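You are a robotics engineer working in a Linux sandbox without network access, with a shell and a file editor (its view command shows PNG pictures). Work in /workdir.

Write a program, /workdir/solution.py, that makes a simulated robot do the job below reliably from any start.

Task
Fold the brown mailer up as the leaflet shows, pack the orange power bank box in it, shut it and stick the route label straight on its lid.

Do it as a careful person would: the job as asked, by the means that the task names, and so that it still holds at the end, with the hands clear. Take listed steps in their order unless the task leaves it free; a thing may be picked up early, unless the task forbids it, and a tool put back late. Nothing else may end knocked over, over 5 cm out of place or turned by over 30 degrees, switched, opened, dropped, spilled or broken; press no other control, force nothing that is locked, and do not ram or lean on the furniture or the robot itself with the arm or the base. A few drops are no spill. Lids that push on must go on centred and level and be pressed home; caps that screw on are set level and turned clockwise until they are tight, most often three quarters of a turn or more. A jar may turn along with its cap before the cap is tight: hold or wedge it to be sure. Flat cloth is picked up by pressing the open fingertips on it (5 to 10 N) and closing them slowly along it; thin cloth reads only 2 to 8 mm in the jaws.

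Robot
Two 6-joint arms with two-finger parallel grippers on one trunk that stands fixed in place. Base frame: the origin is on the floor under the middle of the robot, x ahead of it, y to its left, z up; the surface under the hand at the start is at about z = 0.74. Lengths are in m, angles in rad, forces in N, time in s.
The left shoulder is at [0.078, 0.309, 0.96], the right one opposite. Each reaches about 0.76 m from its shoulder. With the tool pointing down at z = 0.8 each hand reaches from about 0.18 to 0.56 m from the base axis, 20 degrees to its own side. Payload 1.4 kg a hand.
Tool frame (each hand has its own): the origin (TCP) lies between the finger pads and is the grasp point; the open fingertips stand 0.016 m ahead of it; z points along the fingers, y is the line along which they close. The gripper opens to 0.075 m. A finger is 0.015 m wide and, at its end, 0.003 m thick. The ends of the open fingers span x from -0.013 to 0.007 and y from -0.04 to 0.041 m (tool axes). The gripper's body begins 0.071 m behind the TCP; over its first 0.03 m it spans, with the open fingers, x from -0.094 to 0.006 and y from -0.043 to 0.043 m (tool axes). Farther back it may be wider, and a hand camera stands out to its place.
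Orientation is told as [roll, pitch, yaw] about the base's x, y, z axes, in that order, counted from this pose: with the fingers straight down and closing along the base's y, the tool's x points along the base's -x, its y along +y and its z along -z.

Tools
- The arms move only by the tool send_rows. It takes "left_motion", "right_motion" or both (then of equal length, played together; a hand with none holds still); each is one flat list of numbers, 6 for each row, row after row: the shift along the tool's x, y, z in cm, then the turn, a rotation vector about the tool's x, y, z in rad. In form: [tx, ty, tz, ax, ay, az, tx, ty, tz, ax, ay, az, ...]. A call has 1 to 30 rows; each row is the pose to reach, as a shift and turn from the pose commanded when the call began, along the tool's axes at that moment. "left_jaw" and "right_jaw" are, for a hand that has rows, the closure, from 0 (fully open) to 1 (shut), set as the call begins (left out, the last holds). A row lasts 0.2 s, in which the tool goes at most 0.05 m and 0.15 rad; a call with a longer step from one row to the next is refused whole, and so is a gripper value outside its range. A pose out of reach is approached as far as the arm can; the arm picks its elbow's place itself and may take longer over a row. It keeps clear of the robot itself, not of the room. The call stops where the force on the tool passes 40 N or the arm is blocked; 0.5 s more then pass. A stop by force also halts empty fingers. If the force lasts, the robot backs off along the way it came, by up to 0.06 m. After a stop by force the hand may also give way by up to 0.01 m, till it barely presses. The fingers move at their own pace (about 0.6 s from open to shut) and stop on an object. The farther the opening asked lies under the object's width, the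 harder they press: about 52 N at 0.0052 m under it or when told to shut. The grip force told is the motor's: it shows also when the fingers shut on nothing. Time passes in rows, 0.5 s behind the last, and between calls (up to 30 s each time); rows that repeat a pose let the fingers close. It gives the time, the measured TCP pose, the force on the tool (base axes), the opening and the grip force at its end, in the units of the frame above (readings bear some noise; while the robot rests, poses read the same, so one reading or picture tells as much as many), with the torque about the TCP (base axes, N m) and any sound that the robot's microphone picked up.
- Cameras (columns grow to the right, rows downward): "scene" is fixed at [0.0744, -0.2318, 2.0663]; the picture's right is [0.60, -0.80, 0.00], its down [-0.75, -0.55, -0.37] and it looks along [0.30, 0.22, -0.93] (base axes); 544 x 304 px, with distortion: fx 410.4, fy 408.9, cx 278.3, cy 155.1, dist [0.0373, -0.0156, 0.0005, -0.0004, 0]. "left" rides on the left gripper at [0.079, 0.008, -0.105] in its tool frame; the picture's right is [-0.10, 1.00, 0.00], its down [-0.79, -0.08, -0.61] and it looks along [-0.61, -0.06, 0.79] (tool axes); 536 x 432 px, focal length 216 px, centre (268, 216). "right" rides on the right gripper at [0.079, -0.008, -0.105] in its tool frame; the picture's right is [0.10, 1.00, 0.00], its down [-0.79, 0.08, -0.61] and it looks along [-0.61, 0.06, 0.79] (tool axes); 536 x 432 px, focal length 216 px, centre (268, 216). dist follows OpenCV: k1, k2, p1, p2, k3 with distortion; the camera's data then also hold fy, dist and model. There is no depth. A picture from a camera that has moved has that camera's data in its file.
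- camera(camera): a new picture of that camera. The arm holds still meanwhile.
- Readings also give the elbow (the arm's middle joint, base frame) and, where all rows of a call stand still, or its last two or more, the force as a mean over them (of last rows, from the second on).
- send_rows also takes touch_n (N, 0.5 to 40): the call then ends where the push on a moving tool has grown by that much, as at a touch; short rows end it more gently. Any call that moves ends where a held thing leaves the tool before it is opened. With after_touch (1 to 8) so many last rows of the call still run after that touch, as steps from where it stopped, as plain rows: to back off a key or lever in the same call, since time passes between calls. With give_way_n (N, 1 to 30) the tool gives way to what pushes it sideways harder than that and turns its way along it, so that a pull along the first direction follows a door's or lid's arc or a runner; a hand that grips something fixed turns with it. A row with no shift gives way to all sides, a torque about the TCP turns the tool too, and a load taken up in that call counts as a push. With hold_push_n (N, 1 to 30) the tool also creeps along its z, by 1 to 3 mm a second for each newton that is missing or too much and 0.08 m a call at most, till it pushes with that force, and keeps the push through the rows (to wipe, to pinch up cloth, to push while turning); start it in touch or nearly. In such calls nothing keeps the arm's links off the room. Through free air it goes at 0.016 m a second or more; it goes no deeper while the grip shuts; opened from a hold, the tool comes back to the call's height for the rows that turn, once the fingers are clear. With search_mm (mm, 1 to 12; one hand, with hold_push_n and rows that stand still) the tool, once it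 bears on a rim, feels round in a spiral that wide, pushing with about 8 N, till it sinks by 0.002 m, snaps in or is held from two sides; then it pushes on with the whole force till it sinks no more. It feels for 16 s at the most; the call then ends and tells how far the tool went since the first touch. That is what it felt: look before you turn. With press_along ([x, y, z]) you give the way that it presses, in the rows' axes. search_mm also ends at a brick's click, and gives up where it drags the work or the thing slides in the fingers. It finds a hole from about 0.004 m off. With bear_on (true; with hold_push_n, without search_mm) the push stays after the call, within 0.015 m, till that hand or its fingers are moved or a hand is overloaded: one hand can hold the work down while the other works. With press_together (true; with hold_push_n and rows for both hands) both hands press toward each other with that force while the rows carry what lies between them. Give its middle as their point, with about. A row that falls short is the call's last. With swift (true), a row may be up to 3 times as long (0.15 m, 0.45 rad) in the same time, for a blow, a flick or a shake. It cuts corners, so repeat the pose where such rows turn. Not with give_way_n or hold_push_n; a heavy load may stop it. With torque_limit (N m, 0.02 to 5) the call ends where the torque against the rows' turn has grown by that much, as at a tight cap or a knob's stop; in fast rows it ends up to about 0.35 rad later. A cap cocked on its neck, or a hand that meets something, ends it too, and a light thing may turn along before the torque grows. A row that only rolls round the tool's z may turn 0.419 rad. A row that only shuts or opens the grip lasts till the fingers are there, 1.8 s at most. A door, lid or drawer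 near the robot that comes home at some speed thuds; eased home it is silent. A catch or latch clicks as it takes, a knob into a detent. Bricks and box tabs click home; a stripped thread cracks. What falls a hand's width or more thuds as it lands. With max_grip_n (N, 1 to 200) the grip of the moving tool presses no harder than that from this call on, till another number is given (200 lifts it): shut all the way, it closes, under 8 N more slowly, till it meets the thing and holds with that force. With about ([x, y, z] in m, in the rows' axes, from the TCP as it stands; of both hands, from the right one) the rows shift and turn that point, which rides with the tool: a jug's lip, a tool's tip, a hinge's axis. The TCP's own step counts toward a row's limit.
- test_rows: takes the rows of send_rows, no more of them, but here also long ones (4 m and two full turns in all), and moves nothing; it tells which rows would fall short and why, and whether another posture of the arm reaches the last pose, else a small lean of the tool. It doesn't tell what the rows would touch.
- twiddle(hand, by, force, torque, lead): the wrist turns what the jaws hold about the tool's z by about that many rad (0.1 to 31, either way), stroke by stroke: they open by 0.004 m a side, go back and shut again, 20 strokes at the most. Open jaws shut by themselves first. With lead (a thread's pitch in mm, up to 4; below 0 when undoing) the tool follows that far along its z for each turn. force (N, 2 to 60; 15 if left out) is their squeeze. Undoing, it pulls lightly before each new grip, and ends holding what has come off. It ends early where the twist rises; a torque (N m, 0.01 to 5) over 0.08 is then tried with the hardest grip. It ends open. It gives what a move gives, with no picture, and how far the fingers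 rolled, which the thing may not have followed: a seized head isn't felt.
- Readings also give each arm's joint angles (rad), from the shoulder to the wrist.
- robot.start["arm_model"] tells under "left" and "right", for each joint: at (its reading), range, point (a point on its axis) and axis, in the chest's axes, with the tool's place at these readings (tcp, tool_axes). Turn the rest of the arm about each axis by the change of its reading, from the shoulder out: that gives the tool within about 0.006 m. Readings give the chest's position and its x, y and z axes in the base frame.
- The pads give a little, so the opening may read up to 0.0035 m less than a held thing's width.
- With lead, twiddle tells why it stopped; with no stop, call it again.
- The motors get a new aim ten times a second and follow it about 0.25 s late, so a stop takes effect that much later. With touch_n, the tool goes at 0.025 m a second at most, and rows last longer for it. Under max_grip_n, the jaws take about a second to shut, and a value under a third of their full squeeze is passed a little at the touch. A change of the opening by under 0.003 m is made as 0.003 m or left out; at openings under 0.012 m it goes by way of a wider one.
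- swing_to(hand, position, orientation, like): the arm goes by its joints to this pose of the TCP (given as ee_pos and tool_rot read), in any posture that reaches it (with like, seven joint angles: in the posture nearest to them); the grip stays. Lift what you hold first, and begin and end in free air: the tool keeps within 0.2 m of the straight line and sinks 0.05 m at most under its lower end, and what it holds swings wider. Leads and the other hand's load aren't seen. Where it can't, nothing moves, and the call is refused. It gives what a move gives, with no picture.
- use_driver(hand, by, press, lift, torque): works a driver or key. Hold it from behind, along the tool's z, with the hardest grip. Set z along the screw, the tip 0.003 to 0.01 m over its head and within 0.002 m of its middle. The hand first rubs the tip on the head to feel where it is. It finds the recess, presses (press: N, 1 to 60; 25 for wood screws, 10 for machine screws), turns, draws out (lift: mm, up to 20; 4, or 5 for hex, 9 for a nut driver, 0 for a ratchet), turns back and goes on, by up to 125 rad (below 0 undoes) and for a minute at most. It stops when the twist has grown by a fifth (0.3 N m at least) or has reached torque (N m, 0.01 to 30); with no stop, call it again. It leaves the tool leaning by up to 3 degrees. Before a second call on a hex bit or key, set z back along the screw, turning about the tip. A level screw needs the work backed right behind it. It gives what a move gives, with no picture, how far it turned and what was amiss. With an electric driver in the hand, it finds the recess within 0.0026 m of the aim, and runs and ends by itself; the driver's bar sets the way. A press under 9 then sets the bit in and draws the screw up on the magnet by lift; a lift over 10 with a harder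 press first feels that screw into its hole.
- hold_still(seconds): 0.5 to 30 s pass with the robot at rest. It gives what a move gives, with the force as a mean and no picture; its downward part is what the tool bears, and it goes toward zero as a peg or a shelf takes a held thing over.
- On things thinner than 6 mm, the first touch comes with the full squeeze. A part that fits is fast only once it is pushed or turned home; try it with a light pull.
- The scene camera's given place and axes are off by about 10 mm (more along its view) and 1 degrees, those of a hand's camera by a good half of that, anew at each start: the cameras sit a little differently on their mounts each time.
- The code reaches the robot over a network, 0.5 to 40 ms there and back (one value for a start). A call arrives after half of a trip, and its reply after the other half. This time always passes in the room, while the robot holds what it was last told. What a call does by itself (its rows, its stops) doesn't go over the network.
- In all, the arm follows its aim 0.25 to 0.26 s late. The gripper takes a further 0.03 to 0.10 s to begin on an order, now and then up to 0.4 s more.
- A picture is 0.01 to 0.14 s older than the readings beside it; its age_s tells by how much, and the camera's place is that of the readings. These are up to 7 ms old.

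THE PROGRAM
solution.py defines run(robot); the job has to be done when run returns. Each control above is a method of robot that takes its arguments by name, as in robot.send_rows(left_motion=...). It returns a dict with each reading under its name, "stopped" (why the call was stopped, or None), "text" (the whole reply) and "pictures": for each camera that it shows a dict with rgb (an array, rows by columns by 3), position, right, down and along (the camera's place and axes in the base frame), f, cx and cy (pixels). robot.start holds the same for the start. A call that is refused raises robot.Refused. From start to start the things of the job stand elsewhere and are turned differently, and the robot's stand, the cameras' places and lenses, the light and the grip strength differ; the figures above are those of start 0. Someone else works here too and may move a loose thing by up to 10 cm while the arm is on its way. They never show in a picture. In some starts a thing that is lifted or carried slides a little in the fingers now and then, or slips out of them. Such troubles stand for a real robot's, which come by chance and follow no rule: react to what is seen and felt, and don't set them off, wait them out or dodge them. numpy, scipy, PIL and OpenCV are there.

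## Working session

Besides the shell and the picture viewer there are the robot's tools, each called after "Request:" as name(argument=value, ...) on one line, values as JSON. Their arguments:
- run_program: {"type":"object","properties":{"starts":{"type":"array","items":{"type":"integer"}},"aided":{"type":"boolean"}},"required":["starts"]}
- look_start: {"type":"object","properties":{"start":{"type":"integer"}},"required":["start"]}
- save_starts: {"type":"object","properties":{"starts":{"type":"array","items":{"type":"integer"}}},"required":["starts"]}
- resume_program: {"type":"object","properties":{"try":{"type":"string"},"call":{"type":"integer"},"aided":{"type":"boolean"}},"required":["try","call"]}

Start 0 reads:
t: 0.0
left_ee_pos: [0.277, 0.4388, 0.9855]
left_tool_rot: [-0.009, 0.014, 0.013]
left_contact_force: [1.2, -0.4, 0.4]
left_wrist_torque: [0.03, -0.01, 0.01]
left_finger_gap: 0.075
left_finger_force: 0.1
left_joint angles: [-0.49, 0.105, 0.0, 1.696, 1.356, 1.571, -0.478]
left_elbow: [0.102, 0.322, 1.2231]
right_ee_pos: [0.3055, -0.1319, 1.0046]
right_tool_rot: [0.023, -0.002, 0.012]
right_contact_force: [0.1, 0.8, 0.8]
right_wrist_torque: [0.04, 0.02, -0.02]
right_finger_gap: 0.075
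right_finger_force: 0.1
right_joint angles: [0.518, 0.234, 0.0, 1.464, 1.429, 1.553, 0.506]
right_elbow: [0.1311, -0.2601, 1.2171]
chest position: [0.0001, -0.0, 0.9599]
chest axes: [[1.0, -0.0002, 0.0], [0.0002, 1.0, 0.0], [0.0, 0.0, 1.0]]
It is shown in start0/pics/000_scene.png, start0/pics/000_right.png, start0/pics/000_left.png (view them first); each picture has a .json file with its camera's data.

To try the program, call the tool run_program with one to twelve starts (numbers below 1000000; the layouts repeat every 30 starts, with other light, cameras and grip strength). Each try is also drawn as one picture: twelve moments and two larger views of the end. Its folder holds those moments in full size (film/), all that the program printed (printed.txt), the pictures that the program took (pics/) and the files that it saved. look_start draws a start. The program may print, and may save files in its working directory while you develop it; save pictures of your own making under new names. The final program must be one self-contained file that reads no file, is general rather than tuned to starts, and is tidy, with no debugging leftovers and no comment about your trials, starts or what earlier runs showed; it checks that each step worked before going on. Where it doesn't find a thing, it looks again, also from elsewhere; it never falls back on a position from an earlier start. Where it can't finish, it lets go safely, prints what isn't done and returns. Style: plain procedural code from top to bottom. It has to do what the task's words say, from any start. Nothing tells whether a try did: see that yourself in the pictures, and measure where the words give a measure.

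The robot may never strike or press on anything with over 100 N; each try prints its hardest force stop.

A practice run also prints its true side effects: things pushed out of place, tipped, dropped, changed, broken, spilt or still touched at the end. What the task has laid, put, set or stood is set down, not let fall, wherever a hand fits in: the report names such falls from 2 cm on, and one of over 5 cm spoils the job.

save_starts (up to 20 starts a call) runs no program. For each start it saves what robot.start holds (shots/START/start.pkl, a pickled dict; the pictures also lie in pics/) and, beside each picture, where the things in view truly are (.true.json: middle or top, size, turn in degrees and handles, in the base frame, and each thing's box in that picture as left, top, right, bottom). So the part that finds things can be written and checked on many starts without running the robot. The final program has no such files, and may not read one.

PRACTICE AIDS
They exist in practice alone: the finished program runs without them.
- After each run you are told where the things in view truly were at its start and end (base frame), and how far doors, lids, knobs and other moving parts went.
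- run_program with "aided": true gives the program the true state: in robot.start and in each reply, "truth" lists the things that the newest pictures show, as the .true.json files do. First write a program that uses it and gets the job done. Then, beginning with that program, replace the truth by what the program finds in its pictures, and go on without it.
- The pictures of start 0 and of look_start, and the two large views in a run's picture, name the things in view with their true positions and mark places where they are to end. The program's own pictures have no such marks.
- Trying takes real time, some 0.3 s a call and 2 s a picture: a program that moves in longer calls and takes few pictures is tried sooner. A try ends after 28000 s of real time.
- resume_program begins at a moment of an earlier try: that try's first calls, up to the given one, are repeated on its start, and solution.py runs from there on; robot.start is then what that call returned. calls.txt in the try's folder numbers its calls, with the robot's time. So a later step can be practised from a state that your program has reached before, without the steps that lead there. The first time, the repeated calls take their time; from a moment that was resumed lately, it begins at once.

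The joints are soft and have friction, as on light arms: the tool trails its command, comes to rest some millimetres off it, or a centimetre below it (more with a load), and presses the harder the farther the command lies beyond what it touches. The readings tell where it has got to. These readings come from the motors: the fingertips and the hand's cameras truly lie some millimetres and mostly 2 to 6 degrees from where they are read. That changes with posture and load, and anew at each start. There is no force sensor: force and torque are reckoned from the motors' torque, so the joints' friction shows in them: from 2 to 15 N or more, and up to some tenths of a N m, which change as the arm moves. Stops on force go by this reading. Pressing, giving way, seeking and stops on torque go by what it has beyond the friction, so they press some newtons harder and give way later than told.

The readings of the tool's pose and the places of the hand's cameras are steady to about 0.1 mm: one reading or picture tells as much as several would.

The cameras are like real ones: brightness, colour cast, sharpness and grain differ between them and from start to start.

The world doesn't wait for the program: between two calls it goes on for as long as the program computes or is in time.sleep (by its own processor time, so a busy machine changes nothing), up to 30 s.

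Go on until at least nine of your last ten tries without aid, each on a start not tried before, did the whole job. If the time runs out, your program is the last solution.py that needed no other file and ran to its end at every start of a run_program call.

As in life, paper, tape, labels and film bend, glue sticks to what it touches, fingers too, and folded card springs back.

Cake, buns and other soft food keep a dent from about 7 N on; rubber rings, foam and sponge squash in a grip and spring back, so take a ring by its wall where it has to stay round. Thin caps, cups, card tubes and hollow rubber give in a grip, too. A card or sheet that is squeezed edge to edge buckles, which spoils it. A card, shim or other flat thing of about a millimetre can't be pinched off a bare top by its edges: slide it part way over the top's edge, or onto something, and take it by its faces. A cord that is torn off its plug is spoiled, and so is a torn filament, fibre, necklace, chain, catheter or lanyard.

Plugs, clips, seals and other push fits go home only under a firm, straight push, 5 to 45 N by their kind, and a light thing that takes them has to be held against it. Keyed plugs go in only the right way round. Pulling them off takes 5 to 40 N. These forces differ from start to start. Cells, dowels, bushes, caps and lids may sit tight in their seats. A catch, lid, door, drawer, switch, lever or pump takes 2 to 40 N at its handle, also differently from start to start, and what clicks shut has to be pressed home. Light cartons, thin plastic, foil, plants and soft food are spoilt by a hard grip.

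```bash
cd /workdir; ls -laR . | head -50; cat start0/pics/*.json; nproc; free -g; python3 -V
```

```text
.:
total 16
drwxr-xr-x  4 agent agent 4096 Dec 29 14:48 .
drwxr-xr-x 22 root  root  4096 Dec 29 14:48 ..
drwxr-xr-x  2 agent agent 4096 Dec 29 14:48 pics
drwxr-xr-x  3 agent agent 4096 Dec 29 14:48 start0

./pics:
total 8
drwxr-xr-x 2 agent agent 4096 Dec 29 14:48 .
drwxr-xr-x 4 agent agent 4096 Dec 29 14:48 ..

./start0:
total 12
drwxr-xr-x 3 agent agent 4096 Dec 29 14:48 .
drwxr-xr-x 4 agent agent 4096 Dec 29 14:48 ..
drwxr-xr-x 2 agent agent 4096 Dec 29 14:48 pics

./start0/pics:
total 932
drwxr-xr-x 2 agent agent   4096 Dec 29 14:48 .
drwxr-xr-x 3 agent agent   4096 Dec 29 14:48 ..
-rw-r--r-- 1 agent agent    198 Jan  1  1970 000_left.json
-rw-r--r-- 1 agent agent 327545 Jan  1  1970 000_left.png
-rw-r--r-- 1 agent agent    199 Jan  1  1970 000_right.json
-rw-r--r-- 1 agent agent 319939 Jan  1  1970 000_right.png
-rw-r--r-- 1 agent agent    276 Jan  1  1970 000_scene.json
-rw-r--r-- 1 agent agent 278970 Jan  1  1970 000_scene.png
{"position": [0.1986, 0.447, 1.0916], "right": [0.0852, 0.9963, -0.0098], "down": [0.7963, -0.0622, 0.6017], "along": [0.5989, -0.059, -0.7987], "f": 215.7, "cx": 268.0, "cy": 216.0, "age_s": 0.039}{"position": [0.2268, -0.1432, 1.1096], "right": [-0.1092, 0.9938, 0.0208], "down": [0.7844, 0.0733, 0.6159], "along": [0.6105, 0.0837, -0.7876], "f": 215.7, "cx": 268.0, "cy": 216.0, "age_s": 0.032}{"position": [0.0744, -0.2318, 2.0663], "right": [0.5951, -0.8036, 0.0], "down": [-0.7456, -0.5522, -0.373], "along": [0.2998, 0.222, -0.9278], "f": 410.4, "cx": 278.3, "cy": 155.1, "fy": 408.9, "dist": [0.0373, -0.0156, 0.0005, -0.0004, 0], "model": "radial", "age_s": 0.084}2
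               total        used        free      shared  buff/cache   available
Mem:               3           0           3           0           0           3
Swap:              0           0           0
Python 3.13.15
```

View /workdir/start0/pics/000_scene.png

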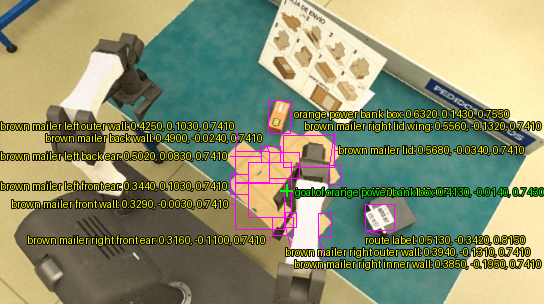

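View /workdir/start0/pics/000_right.png

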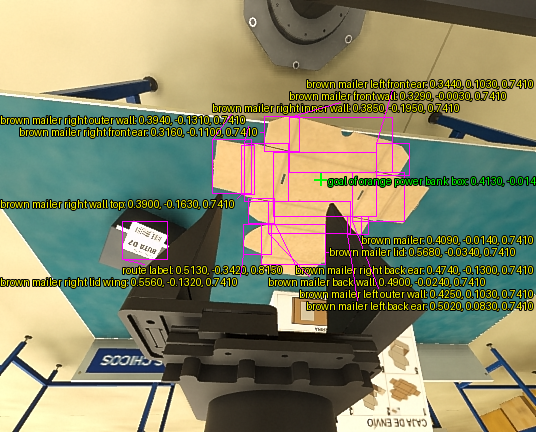

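View /workdir/start0/pics/000_left.png

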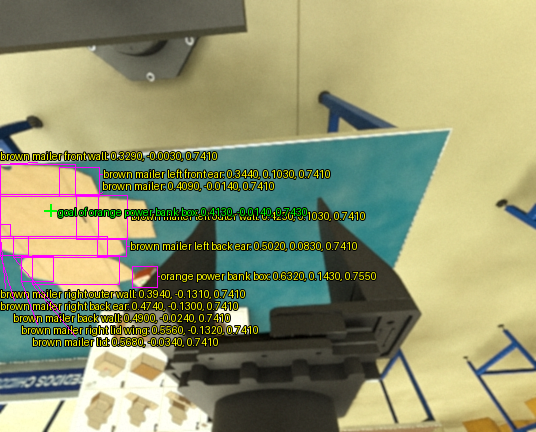

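Request:
save_starts(starts=[0,1,2,3,4,5,6,7,8,9,10,11,12,13,14,15,16,17,18,19])

```text
shots/0: start.pkl, pics/000_scene.true.json, pics/000_right.true.json, pics/000_left.true.json
shots/1: start.pkl, pics/000_scene.true.json, pics/000_right.true.json, pics/000_left.true.json
shots/2: start.pkl, pics/000_scene.true.json, pics/000_right.true.json, pics/000_left.true.json
shots/3: start.pkl, pics/000_scene.true.json, pics/000_right.true.json, pics/000_left.true.json
shots/4: start.pkl, pics/000_scene.true.json, pics/000_right.true.json, pics/000_left.true.json
shots/5: start.pkl, pics/000_scene.true.json, pics/000_right.true.json, pics/000_left.true.json
shots/6: start.pkl, pics/000_scene.true.json, pics/000_right.true.json, pics/000_left.true.json
shots/7: start.pkl, pics/000_scene.true.json, pics/000_right.true.json, pics/000_left.true.json
shots/8: start.pkl, pics/000_scene.true.json, pics/000_right.true.json, pics/000_left.true.json
shots/9: start.pkl, pics/000_scene.true.json, pics/000_right.true.json, pics/000_left.true.json
shots/10: start.pkl, pics/000_scene.true.json, pics/000_right.true.json, pics/000_left.true.json
shots/11: start.pkl, pics/000_scene.true.json, pics/000_right.true.json, pics/000_left.true.json
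shots/12: start.pkl, pics/000_scene.true.json, pics/000_right.true.json, pics/000_left.true.json
shots/13: start.pkl, pics/000_scene.true.json, pics/000_right.true.json, pics/000_left.true.json
shots/14: start.pkl, pics/000_scene.true.json, pics/000_right.true.json, pics/000_left.true.json
shots/15: start.pkl, pics/000_scene.true.json, pics/000_right.true.json, pics/000_left.true.json
shots/16: start.pkl, pics/000_scene.true.json, pics/000_right.true.json, pics/000_left.true.json
shots/17: start.pkl, pics/000_scene.true.json, pics/000_right.true.json, pics/000_left.true.json
shots/18: start.pkl, pics/000_scene.true.json, pics/000_right.true.json, pics/000_left.true.json
shots/19: start.pkl, pics/000_scene.true.json, pics/000_right.true.json, pics/000_left.true.json
```

Request:
save_starts(starts=[20,21,22,23,24,25,26,27,28,29])

```text
shots/20: start.pkl, pics/000_scene.true.json, pics/000_right.true.json, pics/000_left.true.json
shots/21: start.pkl, pics/000_scene.true.json, pics/000_right.true.json, pics/000_left.true.json
shots/22: start.pkl, pics/000_scene.true.json, pics/000_right.true.json, pics/000_left.true.json
shots/23: start.pkl, pics/000_scene.true.json, pics/000_right.true.json, pics/000_left.true.json
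shots/24: start.pkl, pics/000_scene.true.json, pics/000_right.true.json, pics/000_left.true.json
shots/25: start.pkl, pics/000_scene.true.json, pics/000_right.true.json, pics/000_left.true.json
shots/26: start.pkl, pics/000_scene.true.json, pics/000_right.true.json, pics/000_left.true.json
shots/27: start.pkl, pics/000_scene.true.json, pics/000_right.true.json, pics/000_left.true.json
shots/28: start.pkl, pics/000_scene.true.json, pics/000_right.true.json, pics/000_left.true.json
shots/29: start.pkl, pics/000_scene.true.json, pics/000_right.true.json, pics/000_left.true.json
```

```bash
cd /workdir; ls shots/0 shots/0/pics; cat shots/0/pics/000_scene.true.json; echo; python3 -c "
import pickle,pprint
s=pickle.load(open('shots/0/start.pkl','rb'))
for k,v in s.items():
    if k=='pictures':
        for c,p in v.items(): print(c,{kk:(vv if kk!='rgb' else vv.shape) for kk,vv in p.items()})
    else: print(k, v)
"; pip list 2>/dev/null
```

```text
shots/0:
pics
start.pkl

shots/0/pics:
000_left.json
000_left.png
000_left.true.json
000_right.json
000_right.png
000_right.true.json
000_scene.json
000_scene.png
000_scene.true.json
{"time_s": 0.0, "things": [{"name": "brown mailer", "centre": [0.409, -0.014, 0.741], "size": [0.176, 0.103, 0.003], "yaw": -97.0, "tilt": 0, "foot_top_z": [0.74, 0.743], "box": [248, 162, 291, 217]}, {"name": "orange power bank box", "centre": [0.632, 0.143, 0.755], "size": [0.11, 0.05, 0.03], "yaw": -160.0, "tilt": 0, "foot_top_z": [0.74, 0.77], "box": [268, 100, 290, 133]}, {"name": "brown mailer inside", "top": [0.413, -0.014, 0.743], "size": [0.132, 0.076], "yaw": -97.0}, {"name": "route label", "centre": [0.513, -0.342, 0.815], "size": [0.06, 0.074, 0.0], "yaw": -119.0, "tilt": 0, "foot_top_z": [0.815, 0.816], "box": [365, 204, 394, 230]}, {"name":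 "brown mailer right front ear", "centre": [0.316, -0.11, 0.741], "handles": [[0.318, -0.127, 0.741]], "moves": "turns", "axis": [-0.99, 0.13, 0.0], "pivot": [0.317, -0.087, 0.741], "now": -0.0, "shut_open": [90.0, 0.0], "box": [272, 217, 293, 235]}, {"name": "brown mailer right wall top", "centre": [0.39, -0.163, 0.741], "moves": "turns", "axis": [-0.99, 0.13, 0.0], "pivot": [0.39, -0.16, 0.741], "now": -0.0, "shut_open": [90.0, 0.0]}, {"name": "brown mailer right outer wall", "centre": [0.394, -0.131, 0.741], "moves": "turns", "axis": [-0.99, 0.13, 0.0], "pivot": [0.398, -0.101, 0.741], "now": -0.0, "shut_open": [90.0, 0.0], "box": [285, 212, 296, 227]}, {"name": "brown mailer right inner wall", "centre": [0.385, -0.195, 0.741], "handles": [[0.383, -0.216, 0.741]], "moves": "turns", "axis": [-0.99, 0.13, 0.0], "pivot": [0.389, -0.166, 0.741], "now": -0.0, "shut_open": [90.0, 0.0], "box": [318, 213, 331, 236]}, {"name": "brown mailer front wall", "centre": [0.329, -0.003, 0.741], "moves": "turns", "axis": [0.13, 0.99, 0.0], "pivot": [0.358, -0.007, 0.741], "now": 0.0, "shut_open": [90.0, 0.0], "box": [235, 183, 284, 229]}, {"name": "brown mailer right back ear", "centre": [0.474, -0.13, 0.741], "handles": [[0.468, -0.147, 0.741]], "moves": "turns", "axis": [-0.99, 0.13, 0.0], "pivot": [0.479, -0.108, 0.741], "now": 0.0, "shut_open": [90.0, 0.0]}, {"name": "brown mailer back wall", "centre": [0.49, -0.024, 0.741], "moves": "turns", "axis": [-0.13, -0.99, 0.0], "pivot": [0.46, -0.02, 0.741], "now": -0.0, "shut_open": [90.0, 0.0], "box": [269, 152, 299, 178]}, {"name": "brown mailer left front ear", "centre": [0.344, 0.103, 0.741], "handles": [[0.35, 0.12, 0.741]], "moves": "turns", "axis": [0.99, -0.13, 0.0], "pivot": [0.339, 0.081, 0.741], "now": -0.0, "shut_open": [90.0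, 0.0], "box": [230, 174, 248, 194]}, {"name": "brown mailer right lid wing", "centre": [0.556, -0.132, 0.741], "handles": [[0.563, -0.154, 0.741]], "moves": "turns", "axis": [-0.99, 0.13, 0.0], "pivot": [0.557, -0.111, 0.741], "now": 0.0, "shut_open": [90.0, 0.0], "box": [329, 165, 340, 184]}, {"name": "brown mailer left outer wall", "centre": [0.425, 0.103, 0.741], "moves": "turns", "axis": [0.99, -0.13, 0.0], "pivot": [0.421, 0.074, 0.741], "now": -0.0, "shut_open": [90.0, 0.0], "box": [235, 151, 269, 182]}, {"name": "brown mailer lid", "centre": [0.568, -0.034, 0.741], "moves": "turns", "axis": [-0.13, -0.99, 0.0], "pivot": [0.519, -0.028, 0.741], "now": -0.0, "shut_open": [90.0, 0.0], "box": [283, 135, 334, 167]}, {"name": "brown mailer left back ear", "centre": [0.502, 0.083, 0.741], "handles": [[0.5, 0.1, 0.741]], "moves": "turns", "axis": [0.99, -0.13, 0.0], "pivot": [0.501, 0.06, 0.741], "now": 0.0, "shut_open": [90.0, 0.0], "box": [261, 146, 280, 162]}]}
stopped None
text t: 0.0
left_ee_pos: [0.277, 0.4388, 0.9855]
left_tool_rot: [-0.009, 0.014, 0.013]
left_contact_force: [1.2, -0.4, 0.4]
left_wrist_torque: [0.03, -0.01, 0.01]
left_finger_gap: 0.075
left_finger_force: 0.1
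left_joint angles: [-0.49, 0.105, 0.0, 1.696, 1.356, 1.571, -0.478]
left_elbow: [0.102, 0.322, 1.2231]
right_ee_pos: [0.3055, -0.1319, 1.0046]
right_tool_rot: [0.023, -0.002, 0.012]
right_contact_force: [0.1, 0.8, 0.8]
right_wrist_torque: [0.04, 0.02, -0.02]
right_finger_gap: 0.075
right_finger_force: 0.1
right_joint angles: [0.518, 0.234, 0.0, 1.464, 1.429, 1.553, 0.506]
right_elbow: [0.1311, -0.2601, 1.2171]
chest position: [0.0001, -0.0, 0.9599]
chest axes: [[1.0, -0.0002, 0.0], [0.0002, 1.0, 0.0], [0.0, 0.0, 1.0]]
t 0.0
left_ee_pos [0.277, 0.4388, 0.9855]
left_tool_rot [-0.009, 0.014, 0.013]
left_contact_force [1.2, -0.4, 0.4]
left_wrist_torque [0.03, -0.01, 0.01]
left_finger_gap 0.075
left_finger_force 0.1
left_joint angles [-0.49, 0.105, 0.0, 1.696, 1.356, 1.571, -0.478]
left_elbow [0.102, 0.322, 1.2231]
right_ee_pos [0.3055, -0.1319, 1.0046]
right_tool_rot [0.023, -0.002, 0.012]
right_contact_force [0.1, 0.8, 0.8]
right_wrist_torque [0.04, 0.02, -0.02]
right_finger_gap 0.075
right_finger_force 0.1
right_joint angles [0.518, 0.234, 0.0, 1.464, 1.429, 1.553, 0.506]
right_elbow [0.1311, -0.2601, 1.2171]
chest position [0.0001, -0.0, 0.9599]
chest axes [[1.0, -0.0002, 0.0], [0.0002, 1.0, 0.0], [0.0, 0.0, 1.0]]
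scene {'position': array([ 0.0744, -0.2318,  2.0663]), 'right': array([ 0.5951, -0.8036,  0.    ]), 'down': array([-0.7456, -0.5522, -0.373 ]), 'along': array([ 0.2998,  0.222 , -0.9278]), 'f': 410.4, 'cx': 278.3, 'cy': 155.1, 'fy': 408.9, 'dist': array([ 0.0373, -0.0156,  0.0005, -0.0004,  0.    ]), 'model': 'radial', 'age_s': 0.084, 'rgb': (304, 544, 3)}
right {'position': array([ 0.2268, -0.1432,  1.1096]), 'right': array([-0.1092,  0.9938,  0.0208]), 'down': array([0.7844, 0.0733, 0.6159]), 'along': array([ 0.6105,  0.0837, -0.7876]), 'f': 215.7, 'cx': 268.0, 'cy': 216.0, 'age_s': 0.032, 'rgb': (432, 536, 3)}
left {'position': array([0.1986, 0.447 , 1.0916]), 'right': array([ 0.0852,  0.9963, -0.0098]), 'down': array([ 0.7963, -0.0622,  0.6017]), 'along': array([ 0.5989, -0.059 , -0.7987]), 'f': 215.7, 'cx': 268.0, 'cy': 216.0, 'age_s': 0.039, 'rgb': (432, 536, 3)}
arm_model {'left': {'at': [-0.49114, 0.10455, 0.0, 1.69681, 1.35682, 1.57027, -0.47874], 'range': [[-2.58309, 3.01942], [-1.53589, 2.05949], [0.0, 0.0], [0.03491, 3.05433], [-1.53589, 1.53589], [0.03491, 3.10669], [-2.05949, 2.05949]], 'point': [[0.06, 0.3, -0.0409], [0.0776, 0.3094, 0.0], [0.0776, 0.3094, 0.0], [0.1019, 0.3224, 0.2626], [0.3244, 0.4414, 0.265], [0.3581, 0.4594, 0.1904], [0.3228, 0.4405, 0.1557]], 'axis': [[0.0, 0.0, -1.0], [-0.4716, 0.8818, 0.0], [0.0, 0.0, 0.0], [-0.4716, 0.8818, 0.0], [-0.4716, 0.8818, 0.0], [0.8817, 0.4715, -0.0166], [0.0144, 0.0083, 0.9999]], 'slides': [False, False, False, False, False, False, False], 'tcp': [0.2769, 0.4389, 0.0254], 'tool_axes': [[-0.9998, -0.0124, 0.0145], [-0.0125, 0.9999, -0.0081], [-0.0144, -0.0083, -0.9999]]}, 'right': {'at': [0.51836, 0.23422, 0.0, 1.46503, 1.4296, 1.55282, 0.50649], 'range': [[-2.58309, 3.01942], [-1.53589, 2.05949], [0.0, 0.0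], [0.03491, 3.05433], [-1.53589, 1.53589], [0.03491, 3.10669], [-2.05949, 2.05949]], 'point': [[0.06, -0.3, -0.0409], [0.0774, -0.2901, 0.0], [0.0774, -0.2901, 0.0], [0.1306, -0.2597, 0.2568], [0.3483, -0.1355, 0.2849], [0.3835, -0.1155, 0.2114], [0.3492, -0.1343, 0.1756]], 'axis': [[0.0, 0.0, 1.0], [-0.4955, 0.8686, 0.0], [0.0, 0.0, 0.0], [-0.4955, 0.8686, 0.0], [-0.4955, 0.8686, 0.0], [-0.8685, -0.4955, -0.0126], [0.002, 0.0219, -0.9998]], 'slides': [False, False, False, False, False, False, False], 'tcp': [0.3055, -0.1319, 0.0445], 'tool_axes': [[-0.9999, -0.012, -0.0023], [-0.012, 0.9997, 0.0219], [0.002, 0.0219, -0.9998]]}}
```

```bash
cd /workdir; mkdir -p tmp; python3 -c "
from PIL import Image
a=Image.open('shots/0/pics/000_scene.png'); a=a.resize((a.width*3,a.height*3),Image.LANCZOS); a.save('tmp/a.png')
a=Image.open('shots/0/pics/000_right.png'); a=a.resize((a.width*3,a.height*3),Image.LANCZOS).rotate(180); a.save('tmp/b.png')
"
```

```text
(no output)
```

View /workdir/tmp/a.png

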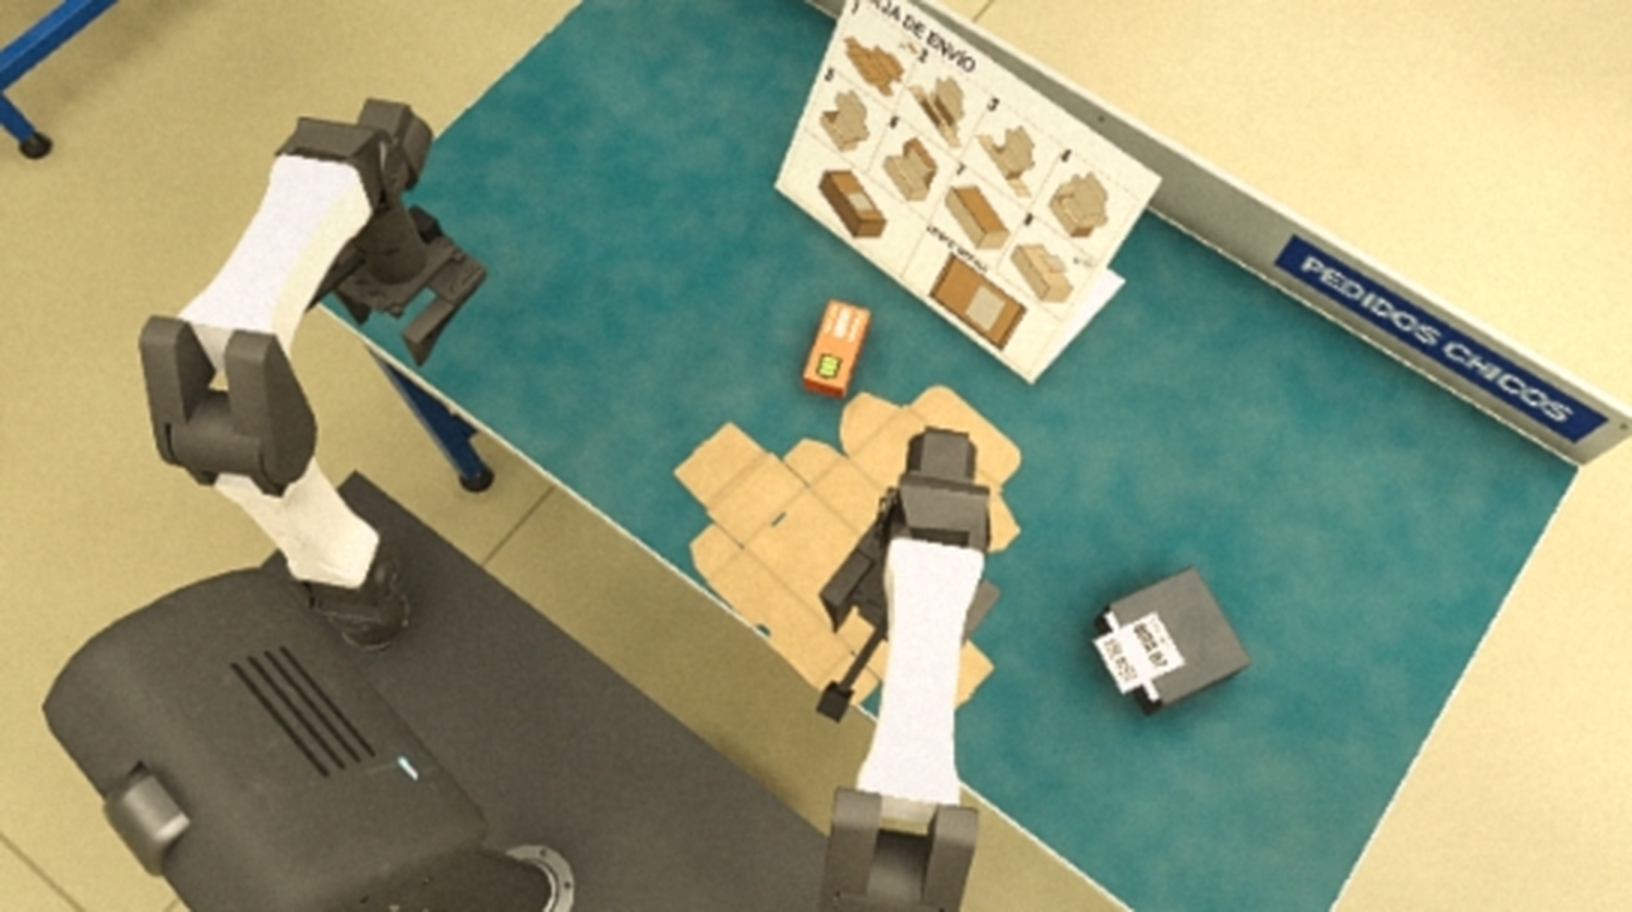

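View /workdir/tmp/b.png

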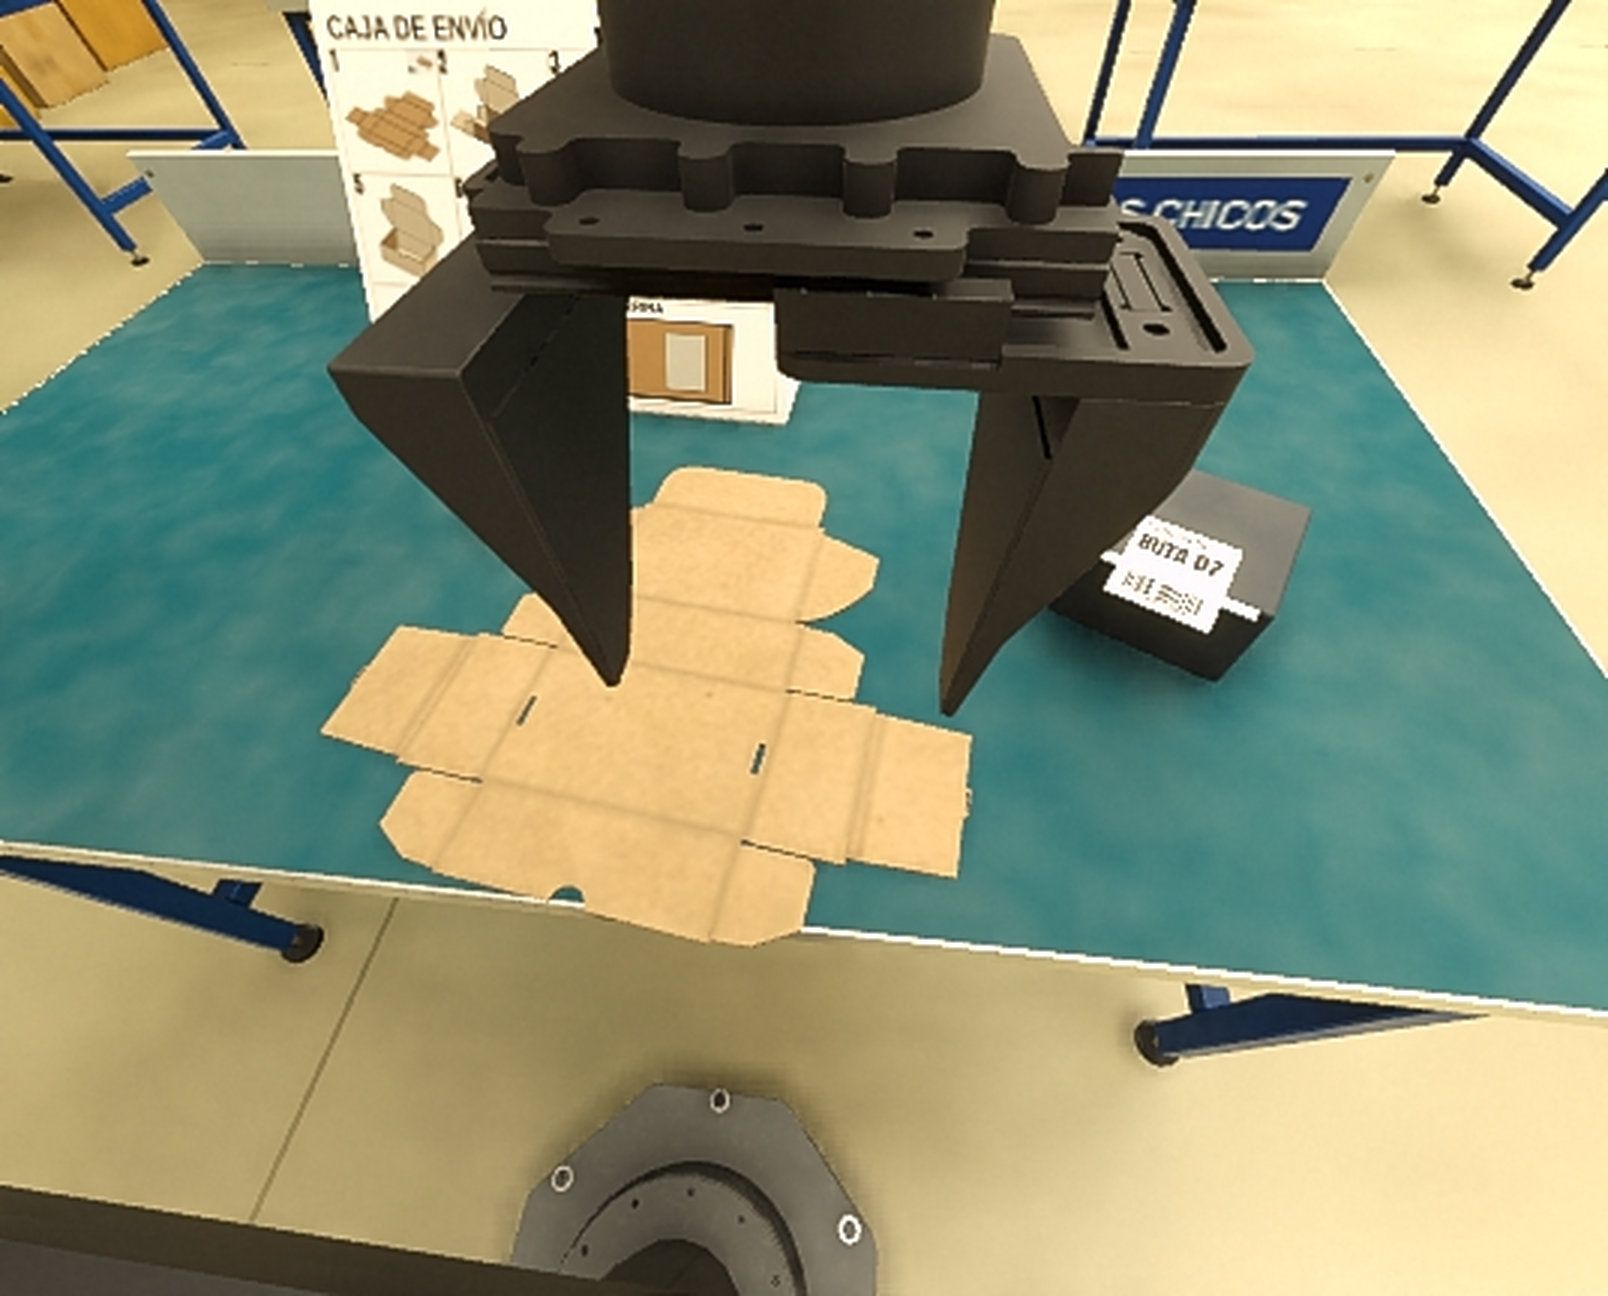

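```bash
cd /workdir; python3 -c "
from PIL import Image, ImageDraw
for k in range(2):
    W=Image.new('RGB',(544*3,304*5))
    for i in range(15):
        a=Image.open(f'shots/{k*15+i}/pics/000_scene.png').convert('RGB'); ImageDraw.Draw(a).text((5,5),str(k*15+i),fill=(255,0,0)); W.paste(a,((i%3)*544,(i//3)*304))
    W.save(f'tmp/m{k}.png')
import json,pickle
for s in range(30):
    T={}
    for c in ['scene','left','right']:
        for t in json.load(open(f'shots/{s}/pics/000_{c}.true.json'))['things']: T[t['name']]=t
    def f(n):
        t=T.get(n)
        return None if t is None else (t.get('centre',t.get('top')),t.get('size'),t.get('yaw'))
    print(s,f('brown mailer'),f('orange power bank box'),f('route label'), [n for n in T if 'mailer' not in n and n not in ('orange power bank box','route label')])
"
```

```text
0 ([0.409, -0.014, 0.741], [0.176, 0.103, 0.003], -97.0) ([0.632, 0.143, 0.755], [0.11, 0.05, 0.03], -160.0) ([0.513, -0.342, 0.815], [0.06, 0.074, 0.0], -119.0) []
1 ([0.452, 0.021, 0.741], [0.176, 0.103, 0.003], 172.0) ([0.334, 0.255, 0.755], [0.11, 0.05, 0.03], 118.0) ([0.536, -0.284, 0.815], [0.06, 0.074, 0.0], -67.0) ['label feeder']
2 ([0.454, 0.114, 0.741], [0.176, 0.103, 0.003], 174.0) ([0.335, 0.403, 0.755], [0.11, 0.05, 0.03], -104.0) ([0.546, -0.262, 0.815], [0.06, 0.074, 0.0], -60.0) ['label feeder']
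3 ([0.381, 0.08, 0.741], [0.176, 0.103, 0.003], -75.0) ([0.553, 0.372, 0.755], [0.11, 0.05, 0.03], 137.0) ([0.445, -0.258, 0.815], [0.06, 0.074, 0.0], -114.0) ['label feeder']
4 ([0.494, -0.008, 0.741], [0.176, 0.103, 0.003], 40.0) ([0.501, 0.357, 0.755], [0.11, 0.05, 0.03], -143.0) ([0.421, -0.354, 0.815], [0.06, 0.074, 0.0], -77.0) ['label feeder']
5 ([0.264, -0.049, 0.741], [0.176, 0.103, 0.003], -88.0) ([0.305, 0.244, 0.755], [0.11, 0.05, 0.03], -157.0) ([0.375, -0.413, 0.815], [0.06, 0.074, 0.0], -69.0) ['label feeder']
6 ([0.453, -0.021, 0.741], [0.176, 0.103, 0.003], -33.0) ([0.399, 0.316, 0.755], [0.11, 0.05, 0.03], -50.0) ([0.505, -0.451, 0.815], [0.06, 0.074, 0.0], -62.0) ['label feeder']
7 ([0.474, 0.016, 0.741], [0.176, 0.103, 0.003], -40.0) ([0.337, 0.327, 0.755], [0.11, 0.05, 0.03], -91.0) ([0.498, -0.277, 0.815], [0.06, 0.074, 0.0], -53.0) ['label feeder']
8 ([0.344, 0.185, 0.741], [0.176, 0.103, 0.003], -52.0) ([0.317, 0.461, 0.755], [0.11, 0.05, 0.03], 119.0) ([0.382, -0.21, 0.815], [0.06, 0.074, 0.0], -62.0) ['label feeder']
9 ([0.39, 0.214, 0.741], [0.176, 0.103, 0.003], -70.0) ([0.408, 0.486, 0.755], [0.11, 0.05, 0.03], 107.0) ([0.472, -0.212, 0.815], [0.06, 0.074, 0.0], -76.0) ['label feeder']
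10 ([0.482, 0.03, 0.741], [0.176, 0.103, 0.003], -65.0) ([0.493, 0.362, 0.755], [0.11, 0.05, 0.03], -67.0) ([0.625, -0.289, 0.815], [0.06, 0.074, 0.0], -60.0) []
11 ([0.44, 0.137, 0.741], [0.176, 0.103, 0.003], -39.0) ([0.622, 0.478, 0.755], [0.11, 0.05, 0.03], -27.0) ([0.507, -0.169, 0.815], [0.06, 0.074, 0.0], -126.0) ['label feeder']
12 ([0.447, -0.013, 0.741], [0.176, 0.103, 0.003], 81.0) ([0.505, 0.279, 0.755], [0.11, 0.05, 0.03], 37.0) ([0.428, -0.401, 0.815], [0.06, 0.074, 0.0], -54.0) []
13 ([0.493, -0.025, 0.741], [0.176, 0.103, 0.003], -123.0) ([0.423, 0.179, 0.755], [0.11, 0.05, 0.03], 1.0) ([0.41, -0.364, 0.815], [0.06, 0.074, 0.0], -126.0) ['label feeder']
14 ([0.393, 0.093, 0.741], [0.176, 0.103, 0.003], 45.0) ([0.401, 0.419, 0.755], [0.11, 0.05, 0.03], -55.0) ([0.404, -0.242, 0.815], [0.06, 0.074, 0.0], -64.0) ['label feeder']
15 ([0.533, 0.051, 0.741], [0.176, 0.103, 0.003], 101.0) ([0.46, 0.42, 0.755], [0.11, 0.05, 0.03], -104.0) ([0.678, -0.298, 0.815], [0.06, 0.074, 0.0], -93.0) []
16 ([0.477, -0.06, 0.741], [0.176, 0.103, 0.003], -95.0) ([0.436, 0.331, 0.755], [0.11, 0.05, 0.03], -4.0) ([0.352, -0.405, 0.815], [0.06, 0.074, 0.0], -101.0) []
17 ([0.425, -0.052, 0.741], [0.176, 0.103, 0.003], -90.0) ([0.545, 0.309, 0.755], [0.11, 0.05, 0.03], -81.0) ([0.71, -0.286, 0.815], [0.06, 0.074, 0.0], -124.0) []
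18 ([0.509, -0.08, 0.741], [0.176, 0.103, 0.003], 78.0) ([0.498, 0.252, 0.755], [0.11, 0.05, 0.03], -160.0) ([0.529, -0.36, 0.815], [0.06, 0.074, 0.0], -112.0) []
19 ([0.409, 0.23, 0.741], [0.176, 0.103, 0.003], -27.0) ([0.368, 0.548, 0.755], [0.11, 0.05, 0.03], -144.0) ([0.519, -0.117, 0.815], [0.06, 0.074, 0.0], -99.0) []
20 ([0.437, 0.27, 0.741], [0.176, 0.103, 0.003], 131.0) ([0.548, 0.511, 0.755], [0.11, 0.05, 0.03], 50.0) ([0.513, -0.206, 0.815], [0.06, 0.074, 0.0], -59.0) ['label feeder']
21 ([0.292, 0.179, 0.741], [0.176, 0.103, 0.003], -149.0) ([0.415, 0.449, 0.755], [0.11, 0.05, 0.03], 80.0) ([0.489, -0.269, 0.815], [0.06, 0.074, 0.0], -70.0) ['label feeder']
22 ([0.358, -0.009, 0.741], [0.176, 0.103, 0.003], -56.0) ([0.404, 0.321, 0.755], [0.11, 0.05, 0.03], 10.0) ([0.483, -0.341, 0.815], [0.06, 0.074, 0.0], -88.0) []
23 ([0.374, 0.12, 0.741], [0.176, 0.103, 0.003], -128.0) ([0.465, 0.417, 0.755], [0.11, 0.05, 0.03], -120.0) ([0.411, -0.183, 0.815], [0.06, 0.074, 0.0], -125.0) ['label feeder']
24 ([0.382, 0.036, 0.741], [0.176, 0.103, 0.003], -111.0) ([0.274, 0.235, 0.755], [0.11, 0.05, 0.03], 175.0) ([0.478, -0.367, 0.815], [0.06, 0.074, 0.0], -55.0) []
25 ([0.483, 0.208, 0.741], [0.176, 0.103, 0.003], -135.0) ([0.386, 0.421, 0.755], [0.11, 0.05, 0.03], 137.0) ([0.504, -0.318, 0.815], [0.06, 0.074, 0.0], -55.0) ['label feeder']
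26 ([0.424, -0.05, 0.741], [0.176, 0.103, 0.003], 28.0) ([0.565, 0.209, 0.755], [0.11, 0.05, 0.03], 43.0) ([0.432, -0.438, 0.815], [0.06, 0.074, 0.0], -62.0) ['label feeder']
27 ([0.426, 0.0, 0.741], [0.176, 0.103, 0.003], 72.0) ([0.462, 0.384, 0.755], [0.11, 0.05, 0.03], -85.0) ([0.364, -0.382, 0.815], [0.06, 0.074, 0.0], -121.0) ['label feeder']
28 ([0.461, 0.129, 0.741], [0.176, 0.103, 0.003], -120.0) ([0.524, 0.47, 0.755], [0.11, 0.05, 0.03], -110.0) ([0.462, -0.218, 0.815], [0.06, 0.074, 0.0], -110.0) ['label feeder']
29 ([0.466, -0.051, 0.741], [0.176, 0.103, 0.003], -11.0) ([0.327, 0.24, 0.755], [0.11, 0.05, 0.03], -163.0) ([0.404, -0.318, 0.815], [0.06, 0.074, 0.0], -113.0) ['label feeder']
```

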